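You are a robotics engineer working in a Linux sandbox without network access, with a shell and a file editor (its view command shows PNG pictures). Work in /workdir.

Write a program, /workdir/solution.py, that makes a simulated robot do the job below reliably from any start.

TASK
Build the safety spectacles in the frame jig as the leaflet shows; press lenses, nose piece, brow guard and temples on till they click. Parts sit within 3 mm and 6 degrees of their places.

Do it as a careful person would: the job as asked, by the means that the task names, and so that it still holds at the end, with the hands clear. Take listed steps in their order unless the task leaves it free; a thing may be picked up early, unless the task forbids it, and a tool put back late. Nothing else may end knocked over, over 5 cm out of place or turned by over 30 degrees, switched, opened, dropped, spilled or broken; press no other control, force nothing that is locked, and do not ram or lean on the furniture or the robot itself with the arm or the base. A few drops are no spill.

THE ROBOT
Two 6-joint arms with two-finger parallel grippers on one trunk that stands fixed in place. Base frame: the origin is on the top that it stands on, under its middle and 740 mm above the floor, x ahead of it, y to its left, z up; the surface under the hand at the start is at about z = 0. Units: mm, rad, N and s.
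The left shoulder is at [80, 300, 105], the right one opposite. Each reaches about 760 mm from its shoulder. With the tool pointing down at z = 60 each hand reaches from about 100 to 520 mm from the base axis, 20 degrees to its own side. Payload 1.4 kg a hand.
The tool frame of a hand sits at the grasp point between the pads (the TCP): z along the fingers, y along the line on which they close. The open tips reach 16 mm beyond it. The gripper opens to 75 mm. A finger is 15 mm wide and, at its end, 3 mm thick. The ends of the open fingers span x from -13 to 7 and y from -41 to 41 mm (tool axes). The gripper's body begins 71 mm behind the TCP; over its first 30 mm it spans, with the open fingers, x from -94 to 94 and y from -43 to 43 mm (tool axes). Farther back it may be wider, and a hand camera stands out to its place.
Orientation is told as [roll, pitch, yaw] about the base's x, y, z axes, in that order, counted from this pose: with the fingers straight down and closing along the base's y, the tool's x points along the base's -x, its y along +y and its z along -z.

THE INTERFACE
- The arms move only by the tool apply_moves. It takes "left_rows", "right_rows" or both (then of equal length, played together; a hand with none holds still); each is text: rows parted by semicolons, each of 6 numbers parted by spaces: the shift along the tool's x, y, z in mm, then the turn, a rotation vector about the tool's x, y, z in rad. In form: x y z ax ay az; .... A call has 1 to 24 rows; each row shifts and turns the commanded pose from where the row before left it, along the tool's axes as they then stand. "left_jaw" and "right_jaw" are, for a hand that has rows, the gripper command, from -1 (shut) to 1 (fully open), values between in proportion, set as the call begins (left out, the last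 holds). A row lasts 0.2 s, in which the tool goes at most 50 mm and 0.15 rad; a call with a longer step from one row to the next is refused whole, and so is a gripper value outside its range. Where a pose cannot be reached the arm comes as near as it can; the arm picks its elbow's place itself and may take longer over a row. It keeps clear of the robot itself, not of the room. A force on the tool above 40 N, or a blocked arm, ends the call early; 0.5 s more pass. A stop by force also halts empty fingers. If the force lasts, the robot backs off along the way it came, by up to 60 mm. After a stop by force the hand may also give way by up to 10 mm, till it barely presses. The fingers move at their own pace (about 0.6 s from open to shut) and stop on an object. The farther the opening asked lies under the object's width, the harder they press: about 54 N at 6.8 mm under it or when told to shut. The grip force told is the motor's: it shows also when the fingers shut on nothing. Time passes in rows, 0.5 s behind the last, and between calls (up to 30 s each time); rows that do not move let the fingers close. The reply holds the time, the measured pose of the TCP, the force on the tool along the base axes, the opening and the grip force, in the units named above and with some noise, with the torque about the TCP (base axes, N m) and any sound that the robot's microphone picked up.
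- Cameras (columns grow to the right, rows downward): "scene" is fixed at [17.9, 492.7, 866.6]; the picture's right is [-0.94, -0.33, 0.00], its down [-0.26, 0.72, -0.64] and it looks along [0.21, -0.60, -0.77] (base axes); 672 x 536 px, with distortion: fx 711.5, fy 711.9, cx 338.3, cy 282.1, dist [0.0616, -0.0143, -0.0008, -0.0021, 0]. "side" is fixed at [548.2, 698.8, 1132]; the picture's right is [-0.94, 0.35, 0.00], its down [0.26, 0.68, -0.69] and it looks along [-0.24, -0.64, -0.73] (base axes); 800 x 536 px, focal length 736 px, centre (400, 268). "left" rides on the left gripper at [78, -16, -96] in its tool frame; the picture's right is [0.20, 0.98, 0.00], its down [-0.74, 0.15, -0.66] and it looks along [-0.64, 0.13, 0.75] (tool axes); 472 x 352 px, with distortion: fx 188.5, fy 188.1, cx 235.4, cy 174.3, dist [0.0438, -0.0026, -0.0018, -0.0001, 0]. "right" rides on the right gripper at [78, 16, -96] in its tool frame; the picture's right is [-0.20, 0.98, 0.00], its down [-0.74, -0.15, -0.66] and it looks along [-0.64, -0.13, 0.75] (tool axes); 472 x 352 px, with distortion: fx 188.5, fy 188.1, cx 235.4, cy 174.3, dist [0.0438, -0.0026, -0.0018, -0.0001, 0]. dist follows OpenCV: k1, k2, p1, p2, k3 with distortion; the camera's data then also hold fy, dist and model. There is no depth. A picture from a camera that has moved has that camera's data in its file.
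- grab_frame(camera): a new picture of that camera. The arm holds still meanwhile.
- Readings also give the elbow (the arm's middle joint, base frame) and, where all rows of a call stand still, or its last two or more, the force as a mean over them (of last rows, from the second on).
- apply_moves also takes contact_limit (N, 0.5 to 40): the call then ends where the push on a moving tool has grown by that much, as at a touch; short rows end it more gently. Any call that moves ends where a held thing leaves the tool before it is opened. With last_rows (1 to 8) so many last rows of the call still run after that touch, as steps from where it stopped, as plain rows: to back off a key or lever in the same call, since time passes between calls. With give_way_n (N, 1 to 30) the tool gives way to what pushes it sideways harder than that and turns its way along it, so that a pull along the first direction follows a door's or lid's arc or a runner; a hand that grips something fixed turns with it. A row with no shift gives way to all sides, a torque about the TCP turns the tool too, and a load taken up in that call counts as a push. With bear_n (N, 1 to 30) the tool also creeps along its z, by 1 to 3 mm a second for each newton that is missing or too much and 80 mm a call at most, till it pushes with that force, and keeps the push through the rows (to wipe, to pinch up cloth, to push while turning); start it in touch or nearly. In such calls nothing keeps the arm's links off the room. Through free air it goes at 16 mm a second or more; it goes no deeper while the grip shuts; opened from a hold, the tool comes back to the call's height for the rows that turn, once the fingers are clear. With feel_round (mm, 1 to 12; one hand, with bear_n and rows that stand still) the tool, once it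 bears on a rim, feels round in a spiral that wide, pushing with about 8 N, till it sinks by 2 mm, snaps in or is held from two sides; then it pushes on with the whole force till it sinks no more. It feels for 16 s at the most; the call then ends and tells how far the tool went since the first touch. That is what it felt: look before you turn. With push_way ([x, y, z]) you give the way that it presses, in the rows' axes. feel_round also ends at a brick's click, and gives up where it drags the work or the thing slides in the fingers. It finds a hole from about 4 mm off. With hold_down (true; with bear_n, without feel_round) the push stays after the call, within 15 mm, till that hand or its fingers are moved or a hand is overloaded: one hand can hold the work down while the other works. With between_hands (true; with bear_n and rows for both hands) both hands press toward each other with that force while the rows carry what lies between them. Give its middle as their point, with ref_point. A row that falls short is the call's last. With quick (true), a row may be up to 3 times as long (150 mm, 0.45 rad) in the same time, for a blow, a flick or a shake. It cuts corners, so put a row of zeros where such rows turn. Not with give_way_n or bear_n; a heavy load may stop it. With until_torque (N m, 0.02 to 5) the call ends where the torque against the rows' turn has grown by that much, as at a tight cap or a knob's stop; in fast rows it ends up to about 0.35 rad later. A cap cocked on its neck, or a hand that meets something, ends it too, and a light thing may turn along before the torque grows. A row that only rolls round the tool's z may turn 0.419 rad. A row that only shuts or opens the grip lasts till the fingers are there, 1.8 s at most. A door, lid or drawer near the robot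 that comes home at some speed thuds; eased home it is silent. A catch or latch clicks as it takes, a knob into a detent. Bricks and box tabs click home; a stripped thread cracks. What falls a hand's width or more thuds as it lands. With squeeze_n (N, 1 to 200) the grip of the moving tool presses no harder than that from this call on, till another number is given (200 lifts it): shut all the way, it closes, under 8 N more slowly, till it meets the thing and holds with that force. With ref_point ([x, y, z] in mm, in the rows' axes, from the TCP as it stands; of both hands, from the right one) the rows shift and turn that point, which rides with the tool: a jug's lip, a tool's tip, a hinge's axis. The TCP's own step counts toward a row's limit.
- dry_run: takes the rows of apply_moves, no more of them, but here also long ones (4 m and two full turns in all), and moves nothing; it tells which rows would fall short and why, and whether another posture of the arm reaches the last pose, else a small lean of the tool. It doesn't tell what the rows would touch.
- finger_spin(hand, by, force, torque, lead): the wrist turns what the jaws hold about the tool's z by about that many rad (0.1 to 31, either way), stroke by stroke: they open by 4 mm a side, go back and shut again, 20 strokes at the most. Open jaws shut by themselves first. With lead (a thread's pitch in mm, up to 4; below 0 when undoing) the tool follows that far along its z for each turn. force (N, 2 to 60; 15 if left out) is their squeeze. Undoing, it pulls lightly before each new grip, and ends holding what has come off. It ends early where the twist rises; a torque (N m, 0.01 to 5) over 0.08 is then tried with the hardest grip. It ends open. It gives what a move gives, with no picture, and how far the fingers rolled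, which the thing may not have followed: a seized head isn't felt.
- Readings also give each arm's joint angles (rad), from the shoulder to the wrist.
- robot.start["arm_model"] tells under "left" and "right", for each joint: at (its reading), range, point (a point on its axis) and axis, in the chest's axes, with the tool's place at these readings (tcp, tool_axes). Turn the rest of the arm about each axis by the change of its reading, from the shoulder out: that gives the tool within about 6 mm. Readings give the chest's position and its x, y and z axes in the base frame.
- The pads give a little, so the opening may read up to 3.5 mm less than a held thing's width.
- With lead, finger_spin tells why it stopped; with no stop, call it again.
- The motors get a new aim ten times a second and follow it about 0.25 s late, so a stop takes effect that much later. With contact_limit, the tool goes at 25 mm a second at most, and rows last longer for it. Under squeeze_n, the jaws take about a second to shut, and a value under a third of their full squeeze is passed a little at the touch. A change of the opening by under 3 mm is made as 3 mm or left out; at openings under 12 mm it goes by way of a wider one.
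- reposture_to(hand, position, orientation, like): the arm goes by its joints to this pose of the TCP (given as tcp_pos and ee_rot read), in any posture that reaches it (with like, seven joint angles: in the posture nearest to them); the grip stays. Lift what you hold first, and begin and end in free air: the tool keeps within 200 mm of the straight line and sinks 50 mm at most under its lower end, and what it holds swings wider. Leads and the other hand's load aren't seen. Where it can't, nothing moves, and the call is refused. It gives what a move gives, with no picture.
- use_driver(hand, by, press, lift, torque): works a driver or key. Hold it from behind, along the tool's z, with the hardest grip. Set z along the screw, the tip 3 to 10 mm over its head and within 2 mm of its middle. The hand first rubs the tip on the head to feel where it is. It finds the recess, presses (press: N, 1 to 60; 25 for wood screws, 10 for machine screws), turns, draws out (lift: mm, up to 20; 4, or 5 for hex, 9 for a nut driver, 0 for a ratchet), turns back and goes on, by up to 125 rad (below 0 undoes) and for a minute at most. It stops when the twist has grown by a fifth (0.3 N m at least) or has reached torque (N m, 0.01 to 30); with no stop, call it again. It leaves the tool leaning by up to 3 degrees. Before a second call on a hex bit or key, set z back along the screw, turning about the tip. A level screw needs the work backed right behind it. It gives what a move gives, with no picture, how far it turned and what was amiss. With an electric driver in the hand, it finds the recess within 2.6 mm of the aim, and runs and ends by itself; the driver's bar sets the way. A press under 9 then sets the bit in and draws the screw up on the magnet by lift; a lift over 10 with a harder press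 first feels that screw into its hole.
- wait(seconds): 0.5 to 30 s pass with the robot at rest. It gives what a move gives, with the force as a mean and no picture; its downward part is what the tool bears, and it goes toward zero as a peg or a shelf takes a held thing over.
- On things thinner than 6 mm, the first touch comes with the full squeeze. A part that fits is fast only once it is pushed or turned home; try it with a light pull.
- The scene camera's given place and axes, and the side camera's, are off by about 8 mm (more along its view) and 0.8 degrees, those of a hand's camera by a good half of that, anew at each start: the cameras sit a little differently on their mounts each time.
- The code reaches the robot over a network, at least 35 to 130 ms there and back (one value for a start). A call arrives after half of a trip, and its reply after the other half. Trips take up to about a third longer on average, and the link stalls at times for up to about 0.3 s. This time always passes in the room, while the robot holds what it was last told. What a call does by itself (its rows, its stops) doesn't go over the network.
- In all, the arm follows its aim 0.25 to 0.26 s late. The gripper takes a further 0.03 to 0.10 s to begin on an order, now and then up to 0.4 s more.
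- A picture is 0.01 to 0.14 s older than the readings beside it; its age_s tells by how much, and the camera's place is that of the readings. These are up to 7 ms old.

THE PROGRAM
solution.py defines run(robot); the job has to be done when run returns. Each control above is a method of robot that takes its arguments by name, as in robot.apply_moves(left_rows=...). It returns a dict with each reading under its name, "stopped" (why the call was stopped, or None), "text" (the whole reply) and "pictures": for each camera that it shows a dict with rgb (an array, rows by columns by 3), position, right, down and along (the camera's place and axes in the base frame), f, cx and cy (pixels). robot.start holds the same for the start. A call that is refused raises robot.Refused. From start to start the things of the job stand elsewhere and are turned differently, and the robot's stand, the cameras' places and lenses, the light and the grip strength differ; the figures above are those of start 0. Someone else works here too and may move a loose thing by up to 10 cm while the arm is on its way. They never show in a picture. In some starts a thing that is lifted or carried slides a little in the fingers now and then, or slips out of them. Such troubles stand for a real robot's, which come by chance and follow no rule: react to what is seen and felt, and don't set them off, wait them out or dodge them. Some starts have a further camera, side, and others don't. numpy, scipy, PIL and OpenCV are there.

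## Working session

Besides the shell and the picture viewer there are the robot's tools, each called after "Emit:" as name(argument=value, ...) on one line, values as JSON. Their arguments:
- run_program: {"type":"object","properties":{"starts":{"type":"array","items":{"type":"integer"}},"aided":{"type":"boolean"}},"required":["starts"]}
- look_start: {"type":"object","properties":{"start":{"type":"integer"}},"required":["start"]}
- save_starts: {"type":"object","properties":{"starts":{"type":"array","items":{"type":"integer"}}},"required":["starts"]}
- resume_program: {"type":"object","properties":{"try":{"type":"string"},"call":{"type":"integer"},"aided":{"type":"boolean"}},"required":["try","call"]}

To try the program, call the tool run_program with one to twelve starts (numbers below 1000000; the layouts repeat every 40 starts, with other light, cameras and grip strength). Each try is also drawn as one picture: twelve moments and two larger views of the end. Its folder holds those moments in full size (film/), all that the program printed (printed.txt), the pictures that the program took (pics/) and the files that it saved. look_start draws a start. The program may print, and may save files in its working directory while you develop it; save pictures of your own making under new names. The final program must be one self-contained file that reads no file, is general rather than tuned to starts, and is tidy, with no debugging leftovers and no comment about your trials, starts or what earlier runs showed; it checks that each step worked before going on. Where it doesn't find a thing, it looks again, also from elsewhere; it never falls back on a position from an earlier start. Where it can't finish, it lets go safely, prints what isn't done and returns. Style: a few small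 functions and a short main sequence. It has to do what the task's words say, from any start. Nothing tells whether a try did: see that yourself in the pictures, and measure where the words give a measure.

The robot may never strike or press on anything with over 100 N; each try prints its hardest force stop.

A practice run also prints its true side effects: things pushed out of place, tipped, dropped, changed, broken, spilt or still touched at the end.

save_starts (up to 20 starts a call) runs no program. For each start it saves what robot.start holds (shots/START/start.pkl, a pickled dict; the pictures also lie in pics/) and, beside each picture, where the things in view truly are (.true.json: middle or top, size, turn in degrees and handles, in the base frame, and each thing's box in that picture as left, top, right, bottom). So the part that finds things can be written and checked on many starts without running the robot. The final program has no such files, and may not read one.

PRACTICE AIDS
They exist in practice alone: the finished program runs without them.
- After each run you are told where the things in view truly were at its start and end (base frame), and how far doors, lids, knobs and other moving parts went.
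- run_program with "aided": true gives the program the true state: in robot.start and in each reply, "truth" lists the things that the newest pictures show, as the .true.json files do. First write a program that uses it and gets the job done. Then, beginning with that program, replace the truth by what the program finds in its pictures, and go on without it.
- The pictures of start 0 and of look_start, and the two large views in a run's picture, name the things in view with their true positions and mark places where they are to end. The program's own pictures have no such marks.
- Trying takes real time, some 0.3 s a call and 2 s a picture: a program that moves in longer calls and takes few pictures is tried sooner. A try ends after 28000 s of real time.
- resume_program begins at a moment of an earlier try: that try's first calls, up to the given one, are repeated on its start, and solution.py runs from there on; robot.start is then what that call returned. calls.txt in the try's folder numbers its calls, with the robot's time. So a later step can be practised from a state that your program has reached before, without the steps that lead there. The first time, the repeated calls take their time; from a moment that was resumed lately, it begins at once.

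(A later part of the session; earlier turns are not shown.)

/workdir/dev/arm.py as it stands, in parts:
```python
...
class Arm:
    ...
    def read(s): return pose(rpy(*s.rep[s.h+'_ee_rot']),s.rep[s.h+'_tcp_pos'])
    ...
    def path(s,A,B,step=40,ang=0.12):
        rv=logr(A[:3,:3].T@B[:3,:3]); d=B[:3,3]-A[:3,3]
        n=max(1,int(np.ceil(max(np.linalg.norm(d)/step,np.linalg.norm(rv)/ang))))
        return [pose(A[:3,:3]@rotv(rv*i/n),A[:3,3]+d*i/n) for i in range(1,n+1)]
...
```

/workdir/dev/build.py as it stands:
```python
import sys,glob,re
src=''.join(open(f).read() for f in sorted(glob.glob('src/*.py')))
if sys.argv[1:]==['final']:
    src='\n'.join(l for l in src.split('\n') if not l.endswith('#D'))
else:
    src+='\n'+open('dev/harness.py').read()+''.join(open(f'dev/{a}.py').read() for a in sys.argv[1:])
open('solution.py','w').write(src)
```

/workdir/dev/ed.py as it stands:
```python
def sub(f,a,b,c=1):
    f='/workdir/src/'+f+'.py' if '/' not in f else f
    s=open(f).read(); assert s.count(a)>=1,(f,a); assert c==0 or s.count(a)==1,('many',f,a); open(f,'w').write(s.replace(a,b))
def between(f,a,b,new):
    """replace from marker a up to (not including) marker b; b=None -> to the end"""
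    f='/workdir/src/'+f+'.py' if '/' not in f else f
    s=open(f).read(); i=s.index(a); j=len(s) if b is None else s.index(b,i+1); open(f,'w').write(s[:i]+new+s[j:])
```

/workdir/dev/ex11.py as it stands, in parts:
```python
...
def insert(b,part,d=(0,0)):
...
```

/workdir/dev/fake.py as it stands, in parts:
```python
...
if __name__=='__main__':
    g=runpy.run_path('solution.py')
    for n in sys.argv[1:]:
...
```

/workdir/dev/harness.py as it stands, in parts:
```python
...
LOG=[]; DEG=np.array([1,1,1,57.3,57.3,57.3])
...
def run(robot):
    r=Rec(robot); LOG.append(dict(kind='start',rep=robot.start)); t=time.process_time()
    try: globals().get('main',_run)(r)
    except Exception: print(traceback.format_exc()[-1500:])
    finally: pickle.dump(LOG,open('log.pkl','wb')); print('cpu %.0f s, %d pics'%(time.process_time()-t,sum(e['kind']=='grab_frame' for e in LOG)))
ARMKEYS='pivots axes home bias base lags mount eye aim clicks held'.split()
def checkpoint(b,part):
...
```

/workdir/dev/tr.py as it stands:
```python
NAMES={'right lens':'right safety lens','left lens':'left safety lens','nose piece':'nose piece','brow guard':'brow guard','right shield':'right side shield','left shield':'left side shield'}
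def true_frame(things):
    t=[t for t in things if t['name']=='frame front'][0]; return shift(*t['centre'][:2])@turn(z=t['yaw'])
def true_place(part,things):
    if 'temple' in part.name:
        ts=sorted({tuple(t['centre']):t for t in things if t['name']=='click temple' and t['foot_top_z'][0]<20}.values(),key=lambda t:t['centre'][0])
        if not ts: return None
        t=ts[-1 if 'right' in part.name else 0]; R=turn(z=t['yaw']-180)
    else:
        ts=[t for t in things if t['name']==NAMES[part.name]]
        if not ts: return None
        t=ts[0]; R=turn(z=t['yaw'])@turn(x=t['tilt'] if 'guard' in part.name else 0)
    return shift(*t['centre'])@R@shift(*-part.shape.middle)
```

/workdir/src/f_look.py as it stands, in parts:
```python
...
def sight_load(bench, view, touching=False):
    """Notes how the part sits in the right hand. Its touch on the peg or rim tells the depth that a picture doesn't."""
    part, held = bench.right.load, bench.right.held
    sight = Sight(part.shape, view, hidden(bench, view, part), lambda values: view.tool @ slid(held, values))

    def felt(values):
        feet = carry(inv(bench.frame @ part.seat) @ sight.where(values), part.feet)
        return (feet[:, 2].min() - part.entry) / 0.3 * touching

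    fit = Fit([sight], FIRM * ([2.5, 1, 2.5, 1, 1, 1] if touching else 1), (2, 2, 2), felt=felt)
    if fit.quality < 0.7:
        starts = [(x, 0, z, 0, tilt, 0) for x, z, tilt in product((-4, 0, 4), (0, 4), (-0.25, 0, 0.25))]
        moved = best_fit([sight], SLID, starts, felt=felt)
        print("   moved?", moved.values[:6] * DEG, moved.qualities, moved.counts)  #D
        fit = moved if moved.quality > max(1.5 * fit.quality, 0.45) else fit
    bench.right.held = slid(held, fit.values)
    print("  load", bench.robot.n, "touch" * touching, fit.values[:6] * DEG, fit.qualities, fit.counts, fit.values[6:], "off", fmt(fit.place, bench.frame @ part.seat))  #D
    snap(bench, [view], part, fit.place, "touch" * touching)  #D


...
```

```bash
cd /workdir; sed -i 's/"touch" \* touching/"touch" * bool(touching)/g' src/f_look.py; python dev/build.py; timeout 570 python dev/fake.py 1 > /tmp/fake1.txt 2>&1; grep -v "feel \|line \|  frame\|refit\|moved\|^cal\|found\|locate" /tmp/fake1.txt | cut -c1-170 | tail -120
```

```text
  load 275  [0. 0. 0. 0. 0. 0.] [0.] [0] [0.] off [ 1.36 -2.12 -4.81 -1.32 -0.66 -0.04]
  load 278  [ 0.32 -0.06  0.31 -0.   -0.04 -0.01] [0.14] [19] [-0.13] off [-0.65  1.74  9.15  1.23  0.94  0.01]
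     landed [0. 0.] 283 [ 1.3  -1.96 -4.93 -1.35 -0.61 -0.04] F [0, 0, 0] w 36.27737407281883
  load 284  [0. 0. 0. 0. 0. 0.] [0.] [0] [0.] off [ 1.29 -2.02 -4.88 -1.33 -0.59 -0.04]
  load 287  [ 0.33 -0.01  0.31  0.01 -0.05 -0.01] [0.15] [19] [-0.12] off [-0.64  1.71  9.2   1.28  0.89 -0.  ]
     landed [0. 0.] 292 [ 1.33 -2.   -4.92 -1.31 -0.67 -0.05] F [0, 0, 0] w 36.27737407281883
  load 293  [0. 0. 0. 0. 0. 0.] [0.] [0] [0.] off [ 1.31 -2.08 -4.83 -1.31 -0.68  0.02]
  load 296  [ 0.3   0.02  0.28  0.01 -0.04 -0.01] [0.14] [18] [-0.1] off [-0.72  1.66  9.19  1.3   0.87 -0.05]
     landed [0. 0.] 301 [ 1.32 -2.   -4.92 -1.28 -0.72 -0.09] F [0, 0, 0] w 36.27737407281883
  load 302  [0. 0. 0. 0. 0. 0.] [0.] [0] [0.] off [ 1.3  -2.05 -4.87 -1.31 -0.69 -0.04]
  load 305  [ 0.27 -0.02  0.26 -0.   -0.04 -0.  ] [0.13] [18] [-0.11] off [-0.73  1.67  9.22  1.26  0.86 -0.04]
     landed [0. 0.] 310 [ 1.32 -2.   -4.92 -1.32 -0.73 -0.08] F [0, 0, 0] w 36.27737407281883
  load 311  [0. 0. 0. 0. 0. 0.] [0.] [0] [0.] off [ 1.27 -2.02 -4.93 -1.34 -0.7  -0.07]
  load 314  [ 0.22 -0.08  0.21 -0.02 -0.03  0.01] [0.14] [19] [-0.1] off [-0.77  1.78  9.23  1.23  0.94 -0.01]
     landed [0. 0.] 319 [ 1.26 -1.89 -4.92 -1.36 -0.66 -0.05] F [0, 0, 0] w 36.27737407281883
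  load 320  [0. 0. 0. 0. 0. 0.] [0.] [0] [0.] off [ 1.22 -1.94 -4.91 -1.35 -0.65  0.03]
  load 323  [ 0.23  0.01  0.21  0.01 -0.03 -0.01] [0.14] [19] [-0.08] off [-0.79  1.64  9.25  1.28  0.91 -0.07]
     landed [0. 0.] 328 [ 1.29 -1.99 -4.91 -1.29 -0.72 -0.1 ] F [0, 0, 0] w 36.27737407281883
  load 329  [0. 0. 0. 0. 0. 0.] [0.] [0] [0.] off [ 1.25 -2.03 -4.83 -1.3  -0.79 -0.13]
  load 332  [ 0.19  0.    0.17 -0.   -0.03  0.  ] [0.13] [18] [-0.07] off [-0.8   1.61  9.33  1.25  0.92  0.01]
     landed [0. 0.] 337 [ 1.37 -2.01 -4.91 -1.33 -0.75 -0.02] F [0, 0, 0] w 36.27737407281883
  load 338  [0. 0. 0. 0. 0. 0.] [0.] [0] [0.] off [ 1.31 -2.01 -4.93 -1.34 -0.74  0.02]
  load 341  [ 0.17  0.02  0.16  0.01 -0.02 -0.  ] [0.13] [18] [-0.06] off [-0.87  1.62  9.29  1.27  0.84 -0.05]
     landed [0. 0.] 346 [ 1.31 -1.98 -4.91 -1.3  -0.83 -0.08] F [0, 0, 0] w 36.27737407281883
  load 347  [0. 0. 0. 0. 0. 0.] [0.] [0] [0.] off [ 1.3  -2.   -4.9  -1.31 -0.79 -0.03]
Trouble: the right lens does not find its seat.
TROUBLE 348
  load 352  [12.6   1.58 -7.07  0.39 18.64  0.56] [0.58] [86] [0.41] off [  5.51  -1.96  31.14   0.47 -18.77  -0.4 ]
  load 354  [ 0.39 -0.19  0.34 -0.02 -0.1  -0.03] [0.12] [18] [-0.16] off [-0.53  1.91  8.97  1.23  0.76 -0.05]
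     landed [0. 0.] 359 [ 0.81 -1.56 -1.43 -1.58 -0.56 -0.07] F [0, 0, 0] w 36.27737407281883
  load 360  [  4.61   1.58 -11.59   0.59  -7.97   0.37] [0.49] [75] [0.34] off [ 6.39 -3.05  8.68 -1.11  7.45 -0.48]
  load 363  [ 0.02 -0.01  0.02 -0.   -0.01 -0.  ] [0.01] [2] [-0.01] off [-1.12  1.64 10.63  1.31  0.71 -0.01]
     landed [0. 0.] 367 [-0.64  0.86 11.12 -0.58 -0.48 -0.01] F [0, 0, 0] w 36.27737407281883
  load 368  [ 0.03 -0.01  0.03 -0.   -0.01 -0.  ] [0.01] [2] [-0.01] off [-0.53  0.87 11.11 -0.59 -0.38  0.02]
  load 371  [0. 0. 0. 0. 0. 0.] [0.] [0] [0.] off [-0.92  1.42 10.68  1.24  0.75 -0.04]
     landed [0. 0.] 376 [-0.56  0.84 11.16 -0.61 -0.42 -0.04] F [0, 0, 0] w 36.27737407281883
  load 377  [ 0. -0.  0. -0. -0. -0.] [0.01] [2] [-0.] off [-0.52  0.87 11.12 -0.63 -0.38  0.01]
  load 380  [-0.12  0.04 -0.11  0.01  0.06  0.01] [0.01] [2] [0.04] off [-0.93  1.07 10.85  1.12  0.56 -0.09]
     landed [0. 0.] 385 [-0.72  0.74 11.31 -0.68 -0.57 -0.09] F [0, 0, 0] w 36.27737407281883
  load 386  [ 10.05   1.22 -13.09   0.55   0.69   0.41] [0.62] [98] [0.29] off [ 5.32 -0.34 26.58 -0.02 -1.21 -0.33]
  load 389  [6.35 0.7  1.77 0.45 2.   0.54] [0.65] [108] [0.14] off [ 4.44 -0.36 26.15  1.67 -1.3  -0.35]
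     landed [0. 0.] 394 [-0.76  1.05 26.56 -2.06 -1.43  0.08] F [0, 0, 0] w 36.27737407281883
  load 395  [ 0.31 -0.28 -0.21 -0.19 -0.1   0.13] [0.43] [74] [0.23] off [-0.44  1.38 26.78 -2.21 -1.35 -0.11]
  load 398  [ 0.3   0.34 -0.22  0.17  0.07  0.08] [0.42] [71] [0.24] off [-0.13  0.   25.76  1.09  0.58 -0.02]
     landed [0. 0.] 402 [-0.62  0.76 27.16 -2.25 -1.57 -0.02] F [0, 0, 0] w 36.27737407281883
  load 403  [-0.02 -0.46 -0.08 -0.27 -0.05 -0.02] [0.44] [75] [0.02] off [-0.64  1.39 27.24 -2.5  -1.53 -0.06]
  load 406  [-1.15 -1.75 -3.33 -1.39 -3.14 -1.37] [0.64] [109] [-0.16] off [ 3.93 -1.42 28.03 -2.43  2.68  0.97]
     landed [0. 0.] 411 [-0.84  1.25 28.42 -5.09  1.95  0.16] F [0, 0, 0] w 36.27737407281883
  load 412  [-0.19  0.61  0.15  0.33  0.16  0.01] [0.43] [75] [-0.17] off [-1.17  0.37 28.31 -4.76  1.77  0.22]
  load 415  [2.04 0.77 2.91 0.59 0.62 0.31] [0.61] [107] [0.06] off [ 2.32 -1.6  26.66  1.36 -0.17 -0.17]
     landed [0. 0.] 420 [-0.66  0.48 27.6  -1.65 -1.51 -0.25] F [0, 0, 0] w 36.27737407281883
  load 421  [ 0.45  0.26  0.02  0.13 -0.24  0.14] [0.42] [75] [0.09] off [ 0.01  0.08 27.58 -1.53 -1.26 -0.38]
  load 424  [2.11 0.51 0.46 0.38 0.47 0.18] [0.59] [107] [0.06] off [ 1.64 -0.73 26.71  1.27  0.04 -0.06]
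     landed [0. 0.] 428 [-0.63  0.62 27.89 -1.94 -1.54 -0.13] F [0, 0, 0] w 36.27737407281883
  load 429  [ 0.57 -0.15  0.17 -0.09 -0.46 -0.01] [0.59] [107] [0.05] off [ 0.39  0.88 27.55 -2.07 -1.01 -0.19]
  load 432  [ 0.65  0.33 -0.08  0.18 -0.2  -0.02] [0.59] [109] [0.2] off [ 0.77 -0.41 26.53  0.93  0.71  0.07]
     landed [0. 0.] 438 [-0.74  1.12 27.92 -2.15 -1.18  0.04] F [0, 0, 0] w 36.27737407281883
  load 439  [ 0.22 -0.12  0.12 -0.09 -0.26  0.15] [0.58] [109] [-0.01] off [-0.26  1.18 27.66 -2.19 -0.9  -0.17]
  load 442  [ 0.05 -0.22 -0.14 -0.11  0.04 -0.04] [0.57] [106] [0.09] off [ 0.46 -0.38 26.85  0.4   0.32  0.03]
     landed [0. 0.] 447 [-0.57  1.11 28.33 -2.68 -1.79  0.03] F [0, 0, 0] w 36.27737407281883
  load 448  [-0.19 -0.18  0.13 -0.15 -0.14  0.2 ] [0.58] [107] [-0.08] off [-0.63  1.17 28.09 -2.75 -1.65 -0.19]
  load 451  [ 0.02 -0.09 -0.1  -0.05  0.08 -0.02] [0.59] [109] [0.14] off [ 0.45 -0.61 26.78  0.49  0.31  0.01]
     landed [0. 0.] 456 [-0.67  1.01 28.22 -2.54 -1.79  0.01] F [0, 0, 0] w 36.27737407281883
  load 457  [-0.14 -0.11  0.16 -0.11 -0.15  0.19] [0.6] [109] [-0.04] off [-0.66  0.99 28.   -2.61 -1.66 -0.21]
Trouble: the right lens does not find its seat.
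TROUBLE 458
  load 462  [ 0.61 -0.09 -0.09 -0.02 -0.18 -0.1 ] [0.58] [107] [0.23] off [ 0.06 -0.34 26.76 -0.24  0.5   0.05]
  load 464  [-0.19 -0.03 -0.08 -0.02  0.17  0.04] [0.58] [107] [0.09] off [ 0.22 -0.73 26.9   0.51  0.21 -0.06]
     landed [0. 0.] 469 [-0.67  0.93 28.41 -2.5  -2.01 -0.03] F [0, 0, 0] w 36.27737407281883
  load 470  [-0.32 -0.09  0.15 -0.11 -0.08  0.24] [0.59] [109] [-0.11] off [-0.89  0.86 28.18 -2.53 -1.94 -0.29]
  load 473  [-0.04 -0.02 -0.11 -0.01  0.09 -0.01] [0.58] [107] [0.16] off [ 0.42 -0.75 26.76  0.54  0.3   0.01]
     landed [0. 0.] 478 [-0.77  0.97 28.18 -2.44 -1.78  0.02] F [0, 0, 0] w 36.27737407281883
  load 479  [-0.09 -0.05  0.14 -0.09 -0.16  0.24] [0.58] [107] [0.] off [-0.72  0.86 27.93 -2.48 -1.66 -0.26]
  load 482  [ 0.02 -0.04 -0.16 -0.03  0.11  0.04] [0.58] [107] [0.18] off [ 0.45 -0.75 26.84  0.53  0.27 -0.03]
     landed [0. 0.] 487 [-0.72  0.92 28.26 -2.47 -1.83 -0.03] F [0, 0, 0] w 36.27737407281883
  load 488  [-0.1  -0.06  0.12 -0.09 -0.15  0.22] [0.58] [107] [-0.01] off [-0.69  0.89 27.97 -2.51 -1.68 -0.26]
  load 491  [ 0.01 -0.05 -0.13 -0.03  0.1   0.  ] [0.58] [107] [0.17] off [ 0.45 -0.72 26.8   0.51  0.26 -0.  ]
     landed [0. 0.] 496 [-0.73  0.96 28.21 -2.48 -1.83  0.  ] F [0, 0, 0] w 36.27737407281883
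  load 497  [-0.08 -0.07  0.11 -0.1  -0.14  0.26] [0.58] [107] [0.02] off [-0.68  0.88 27.95 -2.52 -1.7  -0.3 ]
  load 500  [ 0.03 -0.03 -0.14 -0.01  0.09 -0.02] [0.57] [105] [0.16] off [ 0.49 -0.75 26.83  0.51  0.31  0.06]
     landed [0. 0.] 505 [-0.78  1.06 28.22 -2.45 -1.77  0.07] F [0, 0, 0] w 36.27737407281883
  load 506  [-0.06  0.01  0.15 -0.06 -0.18  0.28] [0.58] [107] [-0.] off [-0.65  0.88 27.97 -2.41 -1.64 -0.25]
  load 509  [ 0.05 -0.06 -0.21 -0.01  0.11 -0.05] [0.57] [105] [0.21] off [ 0.44 -0.73 26.93  0.53  0.28  0.06]
     landed [0. 0.] 514 [-0.8   1.03 28.33 -2.45 -1.82  0.06] F [0, 0, 0] w 36.27737407281883
  load 515  [-0.07 -0.03  0.15 -0.08 -0.18  0.27] [0.58] [107] [-0.01] off [-0.67  0.93 28.05 -2.5  -1.63 -0.24]
  load 518  [ 0.02 -0.06 -0.17 -0.02  0.11 -0.02] [0.58] [107] [0.16] off [ 0.45 -0.72 27.    0.52  0.25  0.04]
     landed [0. 0.] 523 [-0.78  1.03 28.4  -2.47 -1.86  0.04] F [0, 0, 0] w 36.27737407281883
  load 524  [-0.08 -0.05  0.15 -0.09 -0.17  0.27] [0.58] [107] [-0.01] off [-0.71  0.93 28.06 -2.49 -1.69 -0.27]
  load 527  [ 0.02 -0.07 -0.18 -0.    0.11 -0.07] [0.59] [108] [0.16] off [ 0.47 -0.73 26.99  0.52  0.29  0.09]
     landed [0. 0.] 532 [-0.82  1.1  28.37 -2.45 -1.81  0.1 ] F [0, 0, 0] w 36.27737407281883
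  load 533  [-0.04  0.01  0.17 -0.06 -0.19  0.26] [0.59] [109] [-0.01] off [-0.7   0.94 28.05 -2.43 -1.66 -0.21]
  load 536  [ 0.03 -0.08 -0.2  -0.01  0.15 -0.05] [0.6] [111] [0.17] off [ 0.45 -0.67 26.98  0.54  0.26  0.07]
     landed [0. 0.] 541 [-0.78  1.07 28.37 -2.45 -1.86  0.07] F [0, 0, 0] w 36.27737407281883
  load 542  [-0.08 -0.03  0.15 -0.06 -0.17  0.22] [0.59] [109] [-0.02] off [-0.71  0.94 28.18 -2.48 -1.73 -0.18]
  load 545  [ 0.01 -0.05 -0.17  0.    0.12 -0.07] [0.59] [109] [0.15] off [ 0.46 -0.67 27.01  0.53  0.3   0.09]
     landed [0. 0.] 550 [-0.8   1.11 28.39 -2.45 -1.81  0.1 ] F [0, 0, 0] w 36.27737407281883
  load 551  [-0.05 -0.02  0.15 -0.05 -0.16  0.24] [0.6] [111] [-0.02] off [-0.73  0.95 28.12 -2.44 -1.71 -0.18]
  load 554  [ 0.03 -0.06 -0.19 -0.01  0.12 -0.07] [0.58] [107] [0.16] off [ 0.48 -0.68 27.03  0.53  0.31  0.08]
     landed [0. 0.] 559 [-0.78  1.08 28.41 -2.46 -1.81  0.08] F [0, 0, 0] w 36.27737407281883
  load 560  [-0.07 -0.01  0.1  -0.05 -0.14  0.23] [0.58] [107] [-0.02] off [-0.71  0.95 28.26 -2.47 -1.69 -0.16]
  load 563  [ 0.   -0.07 -0.11 -0.03  0.07 -0.03] [0.59] [109] [0.11] off [ 0.51 -0.65 27.11  0.52  0.31  0.03]
     landed [0. 0.] 568 [-0.71  1.05 28.5  -2.49 -1.83  0.03] F [0, 0, 0] w 36.27737407281883
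  load 569  [-0.1  -0.03  0.09 -0.05 -0.13  0.19] [0.58] [107] [-0.02] off [-0.69  0.96 28.24 -2.49 -1.7  -0.2 ]
Trouble: the right lens does not find its seat.
TROUBLE 570
Traceback (most recent call last):
<run_path>.Trouble: the right lens does not find its seat

cpu 142 s, 144 pics
time 754.0000000000264
```

```bash
cd /workdir; cat >> dev/harness.py <<'E'
import builtins, io
DBG=[]; MAXT=5
def print(*a,**k):
    o=io.StringIO(); builtins.print(*a,file=o); t=o.getvalue(); DBG.append(t)
    if t.startswith(('Troub','Traceb','cpu','Not done','Done')) or FAKE: builtins.print(t,end='')
    if t.startswith('TROUBLE') and sum(x.startswith('TROUBLE') for x in DBG)>=MAXT: raise RuntimeError('too many troubles')
FAKE=False
E
python - <<'E'
import sys; sys.path.insert(0,'dev')
from ed import *
sub('dev/harness.py',"for e in LOG)))\nARMKEYS","for e in LOG)),r.n,'calls, fitted',sum(x.startswith('FITTED') for x in DBG)); open('dbg.txt','w').write(''.join(DBG))\nARMKEYS")
sub('dev/fake.py',"g=runpy.run_path('solution.py')","g={}; exec(compile(open('solution.py').read(),'solution.py','exec'),g); g['FAKE']=True")
E
sed -i 's/^DBG=\[\]; MAXT=5/DBG=[]; MAXT=3/' dev/harness.py; python dev/build.py; python -c "import ast;ast.parse(open('solution.py').read())"
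```

```text
(no output)
```

Emit:
run_program(starts=[0,1], aided=true)

```text
start 0: the program ran to its end; ended at 398 s after 249 calls; force stops 0; side effects: sg lens r is still touched; picture: runs/021_start0/film.png
truly, at the start (base frame, mm): left side shield middle [180.0, -350.0, 29.0], turned -95.0 degrees; right side shield middle [244.0, -359.0, 29.0], turned -95.0 degrees; left safety lens middle [175.0, 3.0, 23.0], turned -87.0 degrees; right safety lens middle [245.0, 5.0, 23.0], turned -87.0 degrees; nose piece middle [253.0, -243.0, 6.0], turned 81.0 degrees; brow guard middle [463.0, -164.0, 4.0], turned -119.0 degrees; click temple middle [321.0, -365.0, 68.0], turned 85.0 degrees; click temple middle [386.0, -371.0, 68.0], turned 85.0 degrees; right frame hinge middle [366.0, -254.0, 42.0], turned to 0.0 degrees (shut 0.0, open 80.0); tinted blank middle [363.0, 197.0, 24.0], turned -70.0 degrees; tinted blank middle [448.0, 197.0, 24.0], turned -140.0 degrees; frame front middle [351.0, -185.0, 28.0], turned -90.0 degrees; blank board middle [373.0, 163.0, 10.0], turned -90.0 degrees; peg board middle [287.0, -362.0, 10.0], turned -95.0 degrees; tinted blank middle [278.0, 197.0, 24.0], turned -10.0 degrees; left frame hinge middle [366.0, -116.0, 42.0], turned to 0.0 degrees (shut 0.0, open 80.0)
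truly, at the end (base frame, mm): left side shield middle [180.0, -350.0, 29.0], turned -95.0 degrees; right side shield middle [244.0, -359.0, 29.0], turned -95.0 degrees; left safety lens middle [175.0, 3.0, 23.0], turned -87.0 degrees; right safety lens middle [349.0, -218.0, 29.0], turned -91.0 degrees; nose piece middle [253.0, -243.0, 6.0], turned 81.0 degrees; brow guard middle [463.0, -164.0, 4.0], turned -119.0 degrees; click temple middle [321.0, -365.0, 68.0], turned 85.0 degrees; click temple middle [386.0, -371.0, 68.0], turned 85.0 degrees; right frame hinge middle [367.0, -255.0, 42.0], turned to 0.0 degrees (shut 0.0, open 80.0); frame front middle [351.0, -186.0, 28.0], turned -90.0 degrees; left frame hinge middle [366.0, -117.0, 42.0], turned to 0.0 degrees (shut 0.0, open 80.0); peg board middle [287.0, -362.0, 10.0], turned -95.0 degrees; lens board middle [265.0, 7.0, 10.0], turned -87.0 degrees; leaflet middle [642.0, -185.0, 133.0], turned -90.0 degrees; tinted blank middle [448.0, 197.0, 24.0], turned -140.0 degrees; edging block middle [353.0, 120.0, 16.0], turned -90.0 degrees
truly, parts that move: right frame hinge turns from 0 (shut) to 80 (open) degrees: 0 at the start, 0 to 0 on the way, 0 at the end; left frame hinge turns from 0 (shut) to 80 (open) degrees: 0 at the start, 0 to 0 on the way, 0 at the end
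Trouble: the fingers missed the right lens.
Trouble: right arm: out of reach.
Trouble: the right lens does not find its seat.
Traceback (most recent call last):
  File "solution.py", line 1659, in insist
    return step(bench, *arguments)
  File "solution.py", line 1644, in mount
    fit(bench, part)
    ~~~^^^^^^^^^^^^^
  File "solution.py", line 1596, in fit
    for _ in landings(bench, part):
             ~~~~~~~~^^^^^^^^^^^^^
  File "solution.py", line 1532, in landings
    raise Trouble(f"the {part.name} does not find its seat")
<run_path>.Trouble: the right lens does not find its seat

During handling of the above exception, another exception occurred:

Traceback (most recent call last):
  File "solution.py", line 1699, in run
    try: globals().get('main',_run)(r)
         ~~~~~~~~~~~~~~~~~~~~~~~~~~^^^
  File "solution.py", line 1674, in run
    insist(bench, mount, part)
    ~~~~~~^^^^^^^^^^^^^^^^^^^^
  File "solution.py", line 1662, in insist
    print("TROUBLE", bench.robot.n)  #D
    ~~~~~^^^^^^^^^^^^^^^^^^^^^^^^^^
  File "solution.py", line 1717, in print
    if t.startswith('TROUBLE') and sum(x.startswith('TROUBLE') for x in DBG)>=MAXT: raise RuntimeError('too many troubles')
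                                                                                    ^^^^^^^^^^^^^^^^^^^^^^^^^^^^^^^^^^^^^^^
RuntimeError: too many troubles

cpu 57 s, 58 pics 248 calls, fitted 0

start 1: the program ran to its end; ended at 216 s after 90 calls; force stops 0; side effects: none; picture: runs/021_start1/film.png
truly, at the start (base frame, mm): left side shield middle [178.0, -395.0, 29.0], turned -87.0 degrees; right side shield middle [243.0, -395.0, 29.0], turned -87.0 degrees; left safety lens middle [306.0, 15.0, 23.0], turned -85.0 degrees; right safety lens middle [375.0, 19.0, 23.0], turned -85.0 degrees; nose piece middle [460.0, -294.0, 6.0], turned -39.0 degrees; brow guard middle [193.0, -77.0, 4.0], turned -76.0 degrees; click temple middle [320.0, -390.0, 68.0], turned 93.0 degrees; click temple middle [385.0, -387.0, 68.0], turned 93.0 degrees; right frame hinge middle [366.0, -254.0, 42.0], turned to 0.0 degrees (shut 0.0, open 80.0); tinted blank middle [363.0, 197.0, 24.0], turned -70.0 degrees; tinted blank middle [448.0, 197.0, 24.0], turned -140.0 degrees; frame front middle [351.0, -185.0, 28.0], turned -90.0 degrees; blank board middle [373.0, 163.0, 10.0], turned -90.0 degrees; tinted blank middle [278.0, 197.0, 24.0], turned -10.0 degrees; peg board middle [287.0, -391.0, 10.0], turned -87.0 degrees; left frame hinge middle [366.0, -116.0, 42.0], turned to 0.0 degrees (shut 0.0, open 80.0)
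truly, at the end (base frame, mm): left side shield middle [178.0, -395.0, 29.0], turned -87.0 degrees; right side shield middle [243.0, -395.0, 29.0], turned -87.0 degrees; left safety lens middle [306.0, 15.0, 23.0], turned -85.0 degrees; right safety lens middle [375.0, 19.0, 23.0], turned -85.0 degrees; nose piece middle [460.0, -294.0, 6.0], turned -39.0 degrees; brow guard middle [193.0, -77.0, 4.0], turned -76.0 degrees; click temple middle [320.0, -390.0, 68.0], turned 93.0 degrees; click temple middle [385.0, -387.0, 68.0], turned 93.0 degrees; lens board middle [395.0, 21.0, 10.0], turned -85.0 degrees; edging block middle [353.0, 120.0, 16.0], turned -90.0 degrees; edging block middle [308.0, 120.0, 16.0], turned -90.0 degrees; left frame hinge middle [360.0, -124.0, 43.0], turned to 0.0 degrees (shut 0.0, open 80.0); blank board middle [373.0, 163.0, 10.0], turned -90.0 degrees; edging block middle [263.0, 120.0, 16.0], turned -90.0 degrees; tinted blank middle [363.0, 197.0, 24.0], turned -70.0 degrees; tinted blank middle [448.0, 197.0, 24.0], turned -140.0 degrees
truly, parts that move: right frame hinge turns from 0 (shut) to 80 (open) degrees: 0 at the start, 0 to 0 on the way, 0 at the end; left frame hinge turns from 0 (shut) to 80 (open) degrees: 0 at the start, 0 to 0 on the way, 0 at the end
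Trouble: no clear way for the right arm.
Trouble: right arm: out of reach.
Trouble: right arm: out of reach.
cpu 73 s, 26 pics 88 calls, fitted 0
```

```bash
cd /workdir; cut -c1-175 runs/021_start1/dbg.txt | tail -60; echo; cut -c1-175 runs/021_start0/dbg.txt | head -130
```

```text
cal [-2.71  1.84  0.26 -3.12  0.63 -0.4 ] 0.92 [572] -0.12
bias left [  8.81  -9.18  41.58 -46.66  30.87 -68.37] [ 1.19 10.14  0.88] [ 350.1  -183.      0.     -0.     -0.    -90.09] [3.75 2.88 1.22 4.32 2.1  2.2 ]
== right lens call 64 t 95.5
locate right lens 0.99/0.022/197 0.99/0.033/197 0.98/0.042/196
  refit 66 right lens [ 0.27 -0.44 -1.06  0.61  0.27 -0.01] 0.99 [194] -0.19
locate left lens 0.61/0.040/118 0.54/0.027/104 0.53/0.041/102
  refit 66 left lens [-0.06  2.96 -0.67  0.03  0.11  0.16] 0.63 [122] -0.16
right lens grips 16 22 best 4.76502996531161 3.2221313047267084
Trouble: no clear way for the right arm.
TROUBLE 67
locate right lens 1.00/0.021/194 1.00/0.043/194 1.00/0.047/194 0.58/0.052/112
  refit 71 right lens [ 0.03  0.04 -0.19 -0.04  0.03 -0.  ] 1.0 [194] -0.05
locate left lens 0.52/0.032/100 0.51/0.050/98 0.46/0.056/90 0.40/0.046/78
  refit 71 left lens [-0.09  1.87  0.11 -0.07 -0.04  0.08] 0.63 [122] -0.03
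right lens grips 16 22 best 5.166339481184435 3.2221313047267084
  refit 75 right lens [-3.07 -0.95 -0.76  0.5   0.04  0.64] 0.98 [207] -0.54
      feel 79 24.1 22.5 23.9 [-1.9, -2.7, 1.2]
      feel 80 23.9 19.1 23.68 [-1.0, -0.8, 2.5]
      feel 81 23.68 15.6 23.48 [0.0, 0.5, 3.1]
  top 81 True -0.77
Trouble: right arm: out of reach.
TROUBLE 85
Trouble: right arm: out of reach.
TROUBLE 88
h(bench, part)
    ~~~~~^^^^^^^^^^^^^
  File "solution.py", line 1459, in fetch
    locate(bench, part)
    ~~~~~~^^^^^^^^^^^^^
  File "solution.py", line 1138, in locate
    views.append(look_at(bench, bench.right, part.middle(), 150, (0, 0, -1) - 0.7 * side, unlike=views))
                 ~~~~~~~^^^^^^^^^^^^^^^^^^^^^^^^^^^^^^^^^^^^^^^^^^^^^^^^^^^^^^^^^^^^^^^^^^^^^^^^^^^^^^^
  File "solution.py", line 975, in look_at
    bench.travel(arm, options[np.argmin(costs)])
    ~~~~~~~~~~~~^^^^^^^^^^^^^^^^^^^^^^^^^^^^^^^^
  File "solution.py", line 921, in travel
    arm.play(rows)
    ~~~~~~~~^^^^^^
  File "solution.py", line 573, in play
    raise Trouble(f"{self.side} arm: {problem}")
<run_path>.Trouble: right arm: out of reach

During handling of the above exception, another exception occurred:

Traceback (most recent call last):
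  File "solution.py", line 1699, in run
    try: globals().get('main',_run)(r)
         ~~~~~~~~~~~~~~~~~~~~~~~~~~^^^
  File "solution.py", line 1674, in run
    insist(bench, mount, part)
    ~~~~~~^^^^^^^^^^^^^^^^^^^^
  File "solution.py", line 1662, in insist
    print("TROUBLE", bench.robot.n)  #D
    ~~~~~^^^^^^^^^^^^^^^^^^^^^^^^^^
  File "solution.py", line 1717, in print
    if t.startswith('TROUBLE') and sum(x.startswith('TROUBLE') for x in DBG)>=MAXT: raise RuntimeError('too many troubles')
                                                                                    ^^^^^^^^^^^^^^^^^^^^^^^^^^^^^^^^^^^^^^^
RuntimeError: too many troubles

cpu 73 s, 26 pics 88 calls, fitted 0

eye right [-4.35 -0.98  8.61 -0.27  0.25  0.11] 0.95 0.17519149457052297
eye left [ 2.13 -4.74 -6.69  0.12  0.11 -0.09] 0.94 0.19758149403548242
cal [-14.85   1.47  -0.63  -1.51   1.06   2.67] 0.94 [537] 0.03
cal [-3.83  2.45  0.34  1.09 -1.58 -0.26] 0.92 [555] 0.1
cal [ 1.33  0.68 -0.04  0.07  0.83 -0.3 ] 0.96 [674] -0.05
cal [-0.55 -0.28 -0.49 -0.27 -0.26  0.11] 0.93 [512] -0.01
cal [ 0.13  0.05  0.18 -0.19  0.46  0.17] 0.95 [495] -0.15
bias right [  5.79  -8.13  -4.39 -13.57  22.41  52.34] [-4.17 -0.72 -0.96] [ 353.57 -183.55    0.     -0.     -0.    -90.13] [0.11 0.61 0.18 1.08 0.6  0.31]
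  frame 25 [ 350.   -184.58    0.51   -0.66    0.47  -90.17] [0.93] [517] [-0.01]
     line 26 1 [-1.74 -0.55 -0.01] [-0.46  0.1   0.04] [-0.07 -2.4  -2.13  0.95 -0.48 -0.24]
      feel 28 30.36 27.4 28.63 [-1.1, -1.5, 2.5]
      feel 29 28.63 25.0 28.53 [-1.3, -0.7, 4.5]
  frame 32 [ 350.25 -184.44    0.44   -0.63    0.53  -90.09] [0.94] [525] [0.01]
felt eye [46.94 20.23 28.5 ] [-0.01 -0.   -1.  ]
cal [ 2.16  1.28  1.49  0.04 -0.62 -0.37] 0.94 [488] -0.04
cal [ 2.96 -3.45  0.19 -0.75  0.04 -1.28] 0.93 [524] -0.1
cal [ 1.71 -2.56  0.22 -0.11 -0.18 -0.56] 0.87 [526] 0.01
bias right [  5.3   -9.42 -11.89 -11.29  23.99  54.35] [-5.21 -0.28 -4.99] [ 353.12 -184.01    0.     -0.     -0.    -90.48] [1.48 1.13 0.4  0.96 0.8  1.2 ]
found right temple [ 387.56 -368.91   68.43] 0.99 0.019
found left temple [ 322.73 -362.8    68.36] 0.99 0.02
found nose piece [ 254.66 -240.38    6.64] 0.96 0.032
found right shield [ 245.8  -357.1    28.82] 0.96 0.05
found left shield [ 181.16 -348.16   28.72] 0.98 0.05
found right lens [172.72  10.48  23.68] 0.93 0.045
found brow guard [ 464.98 -149.42    9.92] 0.72 0.027
found left lens [245.85   8.08  21.05] 0.7 0.063
locate right temple 0.92/0.014/403 0.92/0.015/410 0.91/0.014/402 0.90/0.013/403
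  refit 50 right temple [ 0.19 -0.13  0.37 -0.46  1.55 -0.29] 0.91 [407] 0.2
locate left temple 0.92/0.013/295 0.91/0.013/307 0.91/0.016/402 0.88/0.015/257
  refit 52 left temple [ 0.17 -0.24 -0.05 -1.42  0.65  2.95] 0.9 [388] 0.21
cal [12.42 -3.38  8.41  0.27 -1.3   2.2 ] 0.93 [675] 0.11
cal [-1.03 10.18  3.79  0.59 -0.25  0.36] 0.96 [514] 0.0
cal [-1.65  2.24  0.35 -1.24  0.06  0.4 ] 0.98 [506] 0.01
cal [-0.5  -1.55 -2.84 -1.15 -0.82  0.19] 0.93 [450] -0.01
cal [-4.95 -1.78 -4.18 -0.77  0.39  0.5 ] 0.95 [523] -0.01
bias left [ -1.71  15.78  11.24  15.44  -8.12 -45.35] [7.98 3.09 4.98] [ 353.12 -184.01    0.     -0.     -0.    -90.48] [2.41 2.01 2.34 0.97 0.56 0.66]
== right lens call 65 t 115.1
locate right lens 0.54/0.043/107 0.48/0.037/96 0.41/0.029/81 0.47/0.051/93
  refit 68 right lens [ 0.42  0.17  2.45  0.08 -0.01  0.37] 0.53 [105] 0.69
locate left lens 0.86/0.032/170 0.86/0.033/169
  refit 68 left lens [ 0.06  0.45  1.35 -0.13 -0.1   0.12] 0.86 [171] 0.42
locate right lens 0.89/0.043/177 0.88/0.047/176 0.88/0.071/176 0.48/0.062/96
  refit 70 right lens [-0.02 -0.15  1.12  0.31 -0.2  -0.03] 0.88 [176] 0.23
locate left lens 0.52/0.052/103 0.51/0.057/102 0.52/0.065/104
  refit 70 left lens [ 0.15 -1.25  0.81  0.14 -0.14 -0.02] 0.46 [93] 0.29
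right lens grips 28 18 best 4.2716131539081825 3.2497914123624136
  refit 73 right lens [ 0.29  1.28 -0.08  0.11  0.1   0.33] 0.96 [201] -0.21
      feel 77 28.3 25.1 28.2 [0.6, -0.7, 2.7]
      feel 78 28.2 22.4 27.99 [-1.2, -1.9, 3.9]
  top 78 True 1.75
  refit 82 right lens [-1.13 -2.94 -0.01 -0.2   0.12 -0.07] 0.96 [203] -0.44
     line 82 0 [ 0.46 -0.57  0.19] [ 0.46 -0.57  0.19] [ 0.22 -0.97 -4.53  0.08  0.32 -1.74]
  closed 88 right 0.0 miss [-0.3  -0.58 -1.67  0.1  -0.38  0.3 ]
Trouble: the fingers missed the right lens.
TROUBLE 90
locate right lens 0.89/0.018/172 0.89/0.025/172 0.89/0.035/172 0.47/0.043/92
  loose 96 right lens [255.29   6.2   24.23] [-0.  0.  1.] [0.89 0.82] [295, 294, 294] [297, 297, 297]
right lens grips 28 18 best 4.499939613814332 3.2497914123624136
  refit 100 right lens [ 1.68 -0.18 -0.05 -0.13  0.01  0.14] 0.83 [174] -0.09
      feel 104 27.94 25.2 27.74 [-0.6, -0.6, 3.6]
      feel 105 27.74 22.5 27.64 [-0.6, -1.3, 3.8]
  top 105 True 1.26
  refit 109 right lens [-1.69 -0.75 -0.   -0.05  0.04 -0.08] 0.83 [173] -0.34
     line 110 1 [-2.55  0.21  0.01] [-0.46  0.51  0.  ] [ 0.7  -0.63 -6.34  1.16 -1.94 -1.91]
  closed 115 right 34.8 miss [ 1.22  0.35  0.3  -0.46  0.    0.  ]
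Trouble: right arm: out of reach.
TROUBLE 118
  frame 122 [ 354.35 -186.42   -0.94    0.12   -0.14  -90.96] [0.85] [209] [-0.1]
   moved? [-0.41 -0.04  0.52 -0.01  0.82 -0.01] [0.48] [56]
  load 122  [-0.02 -0.01  0.09 -0.04  0.12  0.02] [0.5] [60] [-0.23] off [-4.9  -3.59 20.82 -1.26 -0.87  0.29]
  frame 124 [ 351.98 -185.65   -0.75   -0.15   -0.2   -90.97] [0.87] [224] [-0.01]
   moved? [ 5.47  0.05 -5.24  0.08 -0.79 -0.08] [0.5] [60]
  load 124  [ 5.47  0.05 -5.24  0.08 -0.79 -0.08] [0.5] [60] [0.14] off [ 3.2   4.09 15.05  0.83  0.99 -0.07]
     line 130 5 [-1.86  5.09  0.1 ] [1.65 0.78 0.18] [-1.7  -0.87 -3.94 -8.   -5.36 -4.31]
      feel 132 31.09 22.7 31.08 [-2.7, -0.8, 7.8]
     landed [0. 0.] 132 [-0.17  0.43  7.5  -1.8   1.1   0.2 ] F [-2.7, -0.8, 7.8] w 34.8
  frame 133 [ 351.9  -185.2    -0.93   -0.04   -0.2   -90.7 ] [0.8] [144] [-0.13]
   moved? [ 12.52   1.76 -10.27   0.26 -17.64   0.13] [0.51] [64]
  load 133  [-0.14  0.14 -0.08  0.02  0.03 -0.04] [0.46] [55] [-0.] off [-1.14 -0.73  8.23 -1.94  1.08 -0.08]
  frame 136 [ 352.52 -185.79   -0.91   -0.04   -0.21  -90.85] [0.77] [172] [-0.06]
   moved? [-0.3   0.16  0.35  0.06 -0.43 -0.01] [0.46] [56]
  load 136  [-0.    0.19  0.    0.04 -0.01 -0.02] [0.47] [57] [0.06] off [-2.01  0.54  9.01  0.62  0.1  -0.05]
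     line 141 5 [ 0.56 -0.82  0.05] [ 0.7  -0.09  0.05] [-2.62 -3.27 -1.54 -8.   -7.02 -6.71]
      feel 143 31.5 22.5 31.4 [-2.0, -0.3, 9.0]
     landed [0. 0.] 143 [-0.85  0.85  8.02 -0.38 -0.8   0.05] F [-2.0, -0.3, 9.0] w 34.8
  frame 144 [ 352.59 -185.     -1.31   -0.02   -0.1   -90.68] [0.8] [167] [-0.02]
   moved? [-0.42  0.17  0.45  0.07 -0.66 -0.05] [0.5] [58]
  load 144  [-0.01  0.19 -0.02  0.04 -0.03 -0.03] [0.49] [58] [0.09] off [-1.02  0.16  8.51 -0.42 -0.9  -0.15]
  frame 147 [ 352.48 -185.45   -1.1     0.06   -0.19  -90.7 ] [0.79] [176] [-0.05]
   moved? [-0.42  0.07  0.45  0.03 -0.94 -0.01] [0.44] [53]
  load 147  [ 0.02  0.11 -0.02  0.01 -0.05 -0.  ] [0.43] [53] [0.13] off [-3.1  -0.55  8.42  0.67  0.34  0.1 ]
     line 151 4 [ 1.38 -1.61 -0.18] [-0.34  0.23 -0.23] [-5.02 -5.26 -0.91 -8.   -6.14 -8.  ]
      feel 153 31.4 22.3 31.29 [-1.8, -1.0, 7.9]
     landed [0. 0.] 153 [-0.48  1.78  8.14  0.34 -1.27  0.2 ] F [-1.8, -1.0, 7.9] w 34.8
  frame 154 [ 352.33 -185.23   -1.2    -0.04   -0.13  -90.67] [0.84] [187] [-0.03]
   moved? [-0.35 -0.    0.24  0.01 -1.08 -0.  ] [0.51] [61]
  load 154  [-0.01  0.04 -0.07 -0.01 -0.08  0.  ] [0.51] [61] [0.17] off [-1.16  1.27  8.45  0.34 -1.18  0.24]
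  frame 157 [ 352.43 -185.59   -0.88    0.01   -0.19  -90.49] [0.86] [240] [-0.13]
   moved? [-4.15  0.04  4.76 -0.05 -5.3  -0.24] [0.44] [57]
  load 157  [-0.07 -0.01 -0.16  0.02 -0.14 -0.09] [0.36] [43] [0.26] off [-6.75  5.64 14.12  2.21  1.01  0.46]
     line 161 4 [-3.97 -4.51 -0.51] [-0.48 -0.19 -0.12] [-7.42 -4.63  1.49 -8.   -6.45 -8.  ]
      feel 163 31.69 22.5 31.69 [-2.7, 0.7, 9.3]
     landed [0. 0.] 163 [-0.78  1.92  8.3  -0.07 -2.24  0.33] F [-2.7, 0.7, 9.3] w 34.8
  frame 164 [ 352.84 -185.19   -1.15    0.09   -0.18  -90.22] [0.8] [175] [-0.06]
   moved? [-0.19 -0.06  0.21  0.01 -1.31  0.04] [0.48] [59]
  load 164  [ 0.11 -0.   -0.01 -0.01 -0.1   0.02] [0.5] [60] [0.2] off [-0.92  0.72  8.89 -0.23 -2.2   0.05]
  frame 167 [ 352.45 -185.6    -0.71   -0.14   -0.15  -90.13] [0.86] [241] [-0.11]
   moved? [-0.14 -0.12 -2.56  0.02 -6.06  0.01] [0.41] [48]
  load 167  [ 0.14  0.19  0.26 -0.05  0.01 -0.11] [0.41] [49] [-0.26] off [-4.66  5.31 13.55  2.07  0.76  0.2 ]
     line 173 5 [-3.91 -2.81 -0.24] [ 0.48 -1.34 -0.47] [-8.   -5.37  3.89 -8.   -8.   -8.  ]
      feel 175 31.37 22.7 31.27 [-2.7, -0.1, 8.4]
     landed [0. 0.] 175 [-0.33  1.47  7.66 -0.19 -2.22  0.56] F [-2.7, -0.1, 8.4] w 34.8
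  frame 176 [ 352.65 -184.98   -1.25    0.     -0.13  -89.88] [0.8] [164] [-0.06]
   moved? [-0.09 -0.12 -0.6  -0.01 -1.16  0.  ] [0.49] [59]
  load 176  [-0.19  0.03 -0.24 -0.04 -0.1   0.01] [0.5] [59] [0.25] off [-0.98  0.37  8.69 -0.41 -2.22  0.36]
  frame 179 [ 352.93 -186.18   -0.99   -0.06   -0.05  -90.17] [0.79] [164] [-0.01]
   moved? [-0.32 -0.02  0.1  -0.03 -1.39  0.06] [0.43] [52]
  load 179  [-0.02  0.09 -0.1  -0.03 -0.1   0.03] [0.47] [55] [0.22] off [-1.9  -0.56  8.48  0.87  0.32  0.58]
     line 183 4 [ 0.93 -0.35 -0.58] [-0.18 -0.39 -0.46] [-8.   -6.8   3.48 -8.   -5.02 -4.46]
      feel 185 31.29 22.4 31.16 [-1.6, 0.1, 8.2]
     landed [0. 0.] 185 [-0.79  1.4   7.91  0.5  -1.12  0.2 ] F [-1.6, 0.1, 8.2] w 34.8
  frame 186 [ 352.85 -184.58   -0.95    0.01   -0.05  -89.63] [0.76] [145] [-0.08]
   moved? [-0.17 -0.15 -0.02 -0.05 -1.43  0.09] [0.49] [58]
  load 186  [ 0.03  0.   -0.07 -0.04 -0.1   0.04] [0.49] [57] [0.22] off [-0.04  0.52  8.29  0.27 -1.   -0.34]
  frame 189 [ 351.96 -186.07   -0.64   -0.17   -0.16  -89.71] [0.85] [241] [-0.09]
   moved? [-4.63  0.23  3.96 -0.03 -7.83 -0.16] [0.37] [48]
  load 189  [ 0.09  0.16  0.15 -0.05  0.02 -0.14] [0.37] [45] [-0.16] off [-5.2   4.62 13.87  1.99  0.92  0.18]
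     line 193 4 [-3.08 -3.32 -0.17] [-0.13 -0.08 -0.4 ] [-8.   -5.29  5.88 -8.   -5.48 -6.62]
      feel 195 31.47 22.8 31.47 [-2.5, 0.7, 8.1]
     landed [0. 0.] 195 [-0.78  1.89  7.79 -0.05 -1.91  0.6 ] F [-2.5, 0.7, 8.1] w 34.8
```

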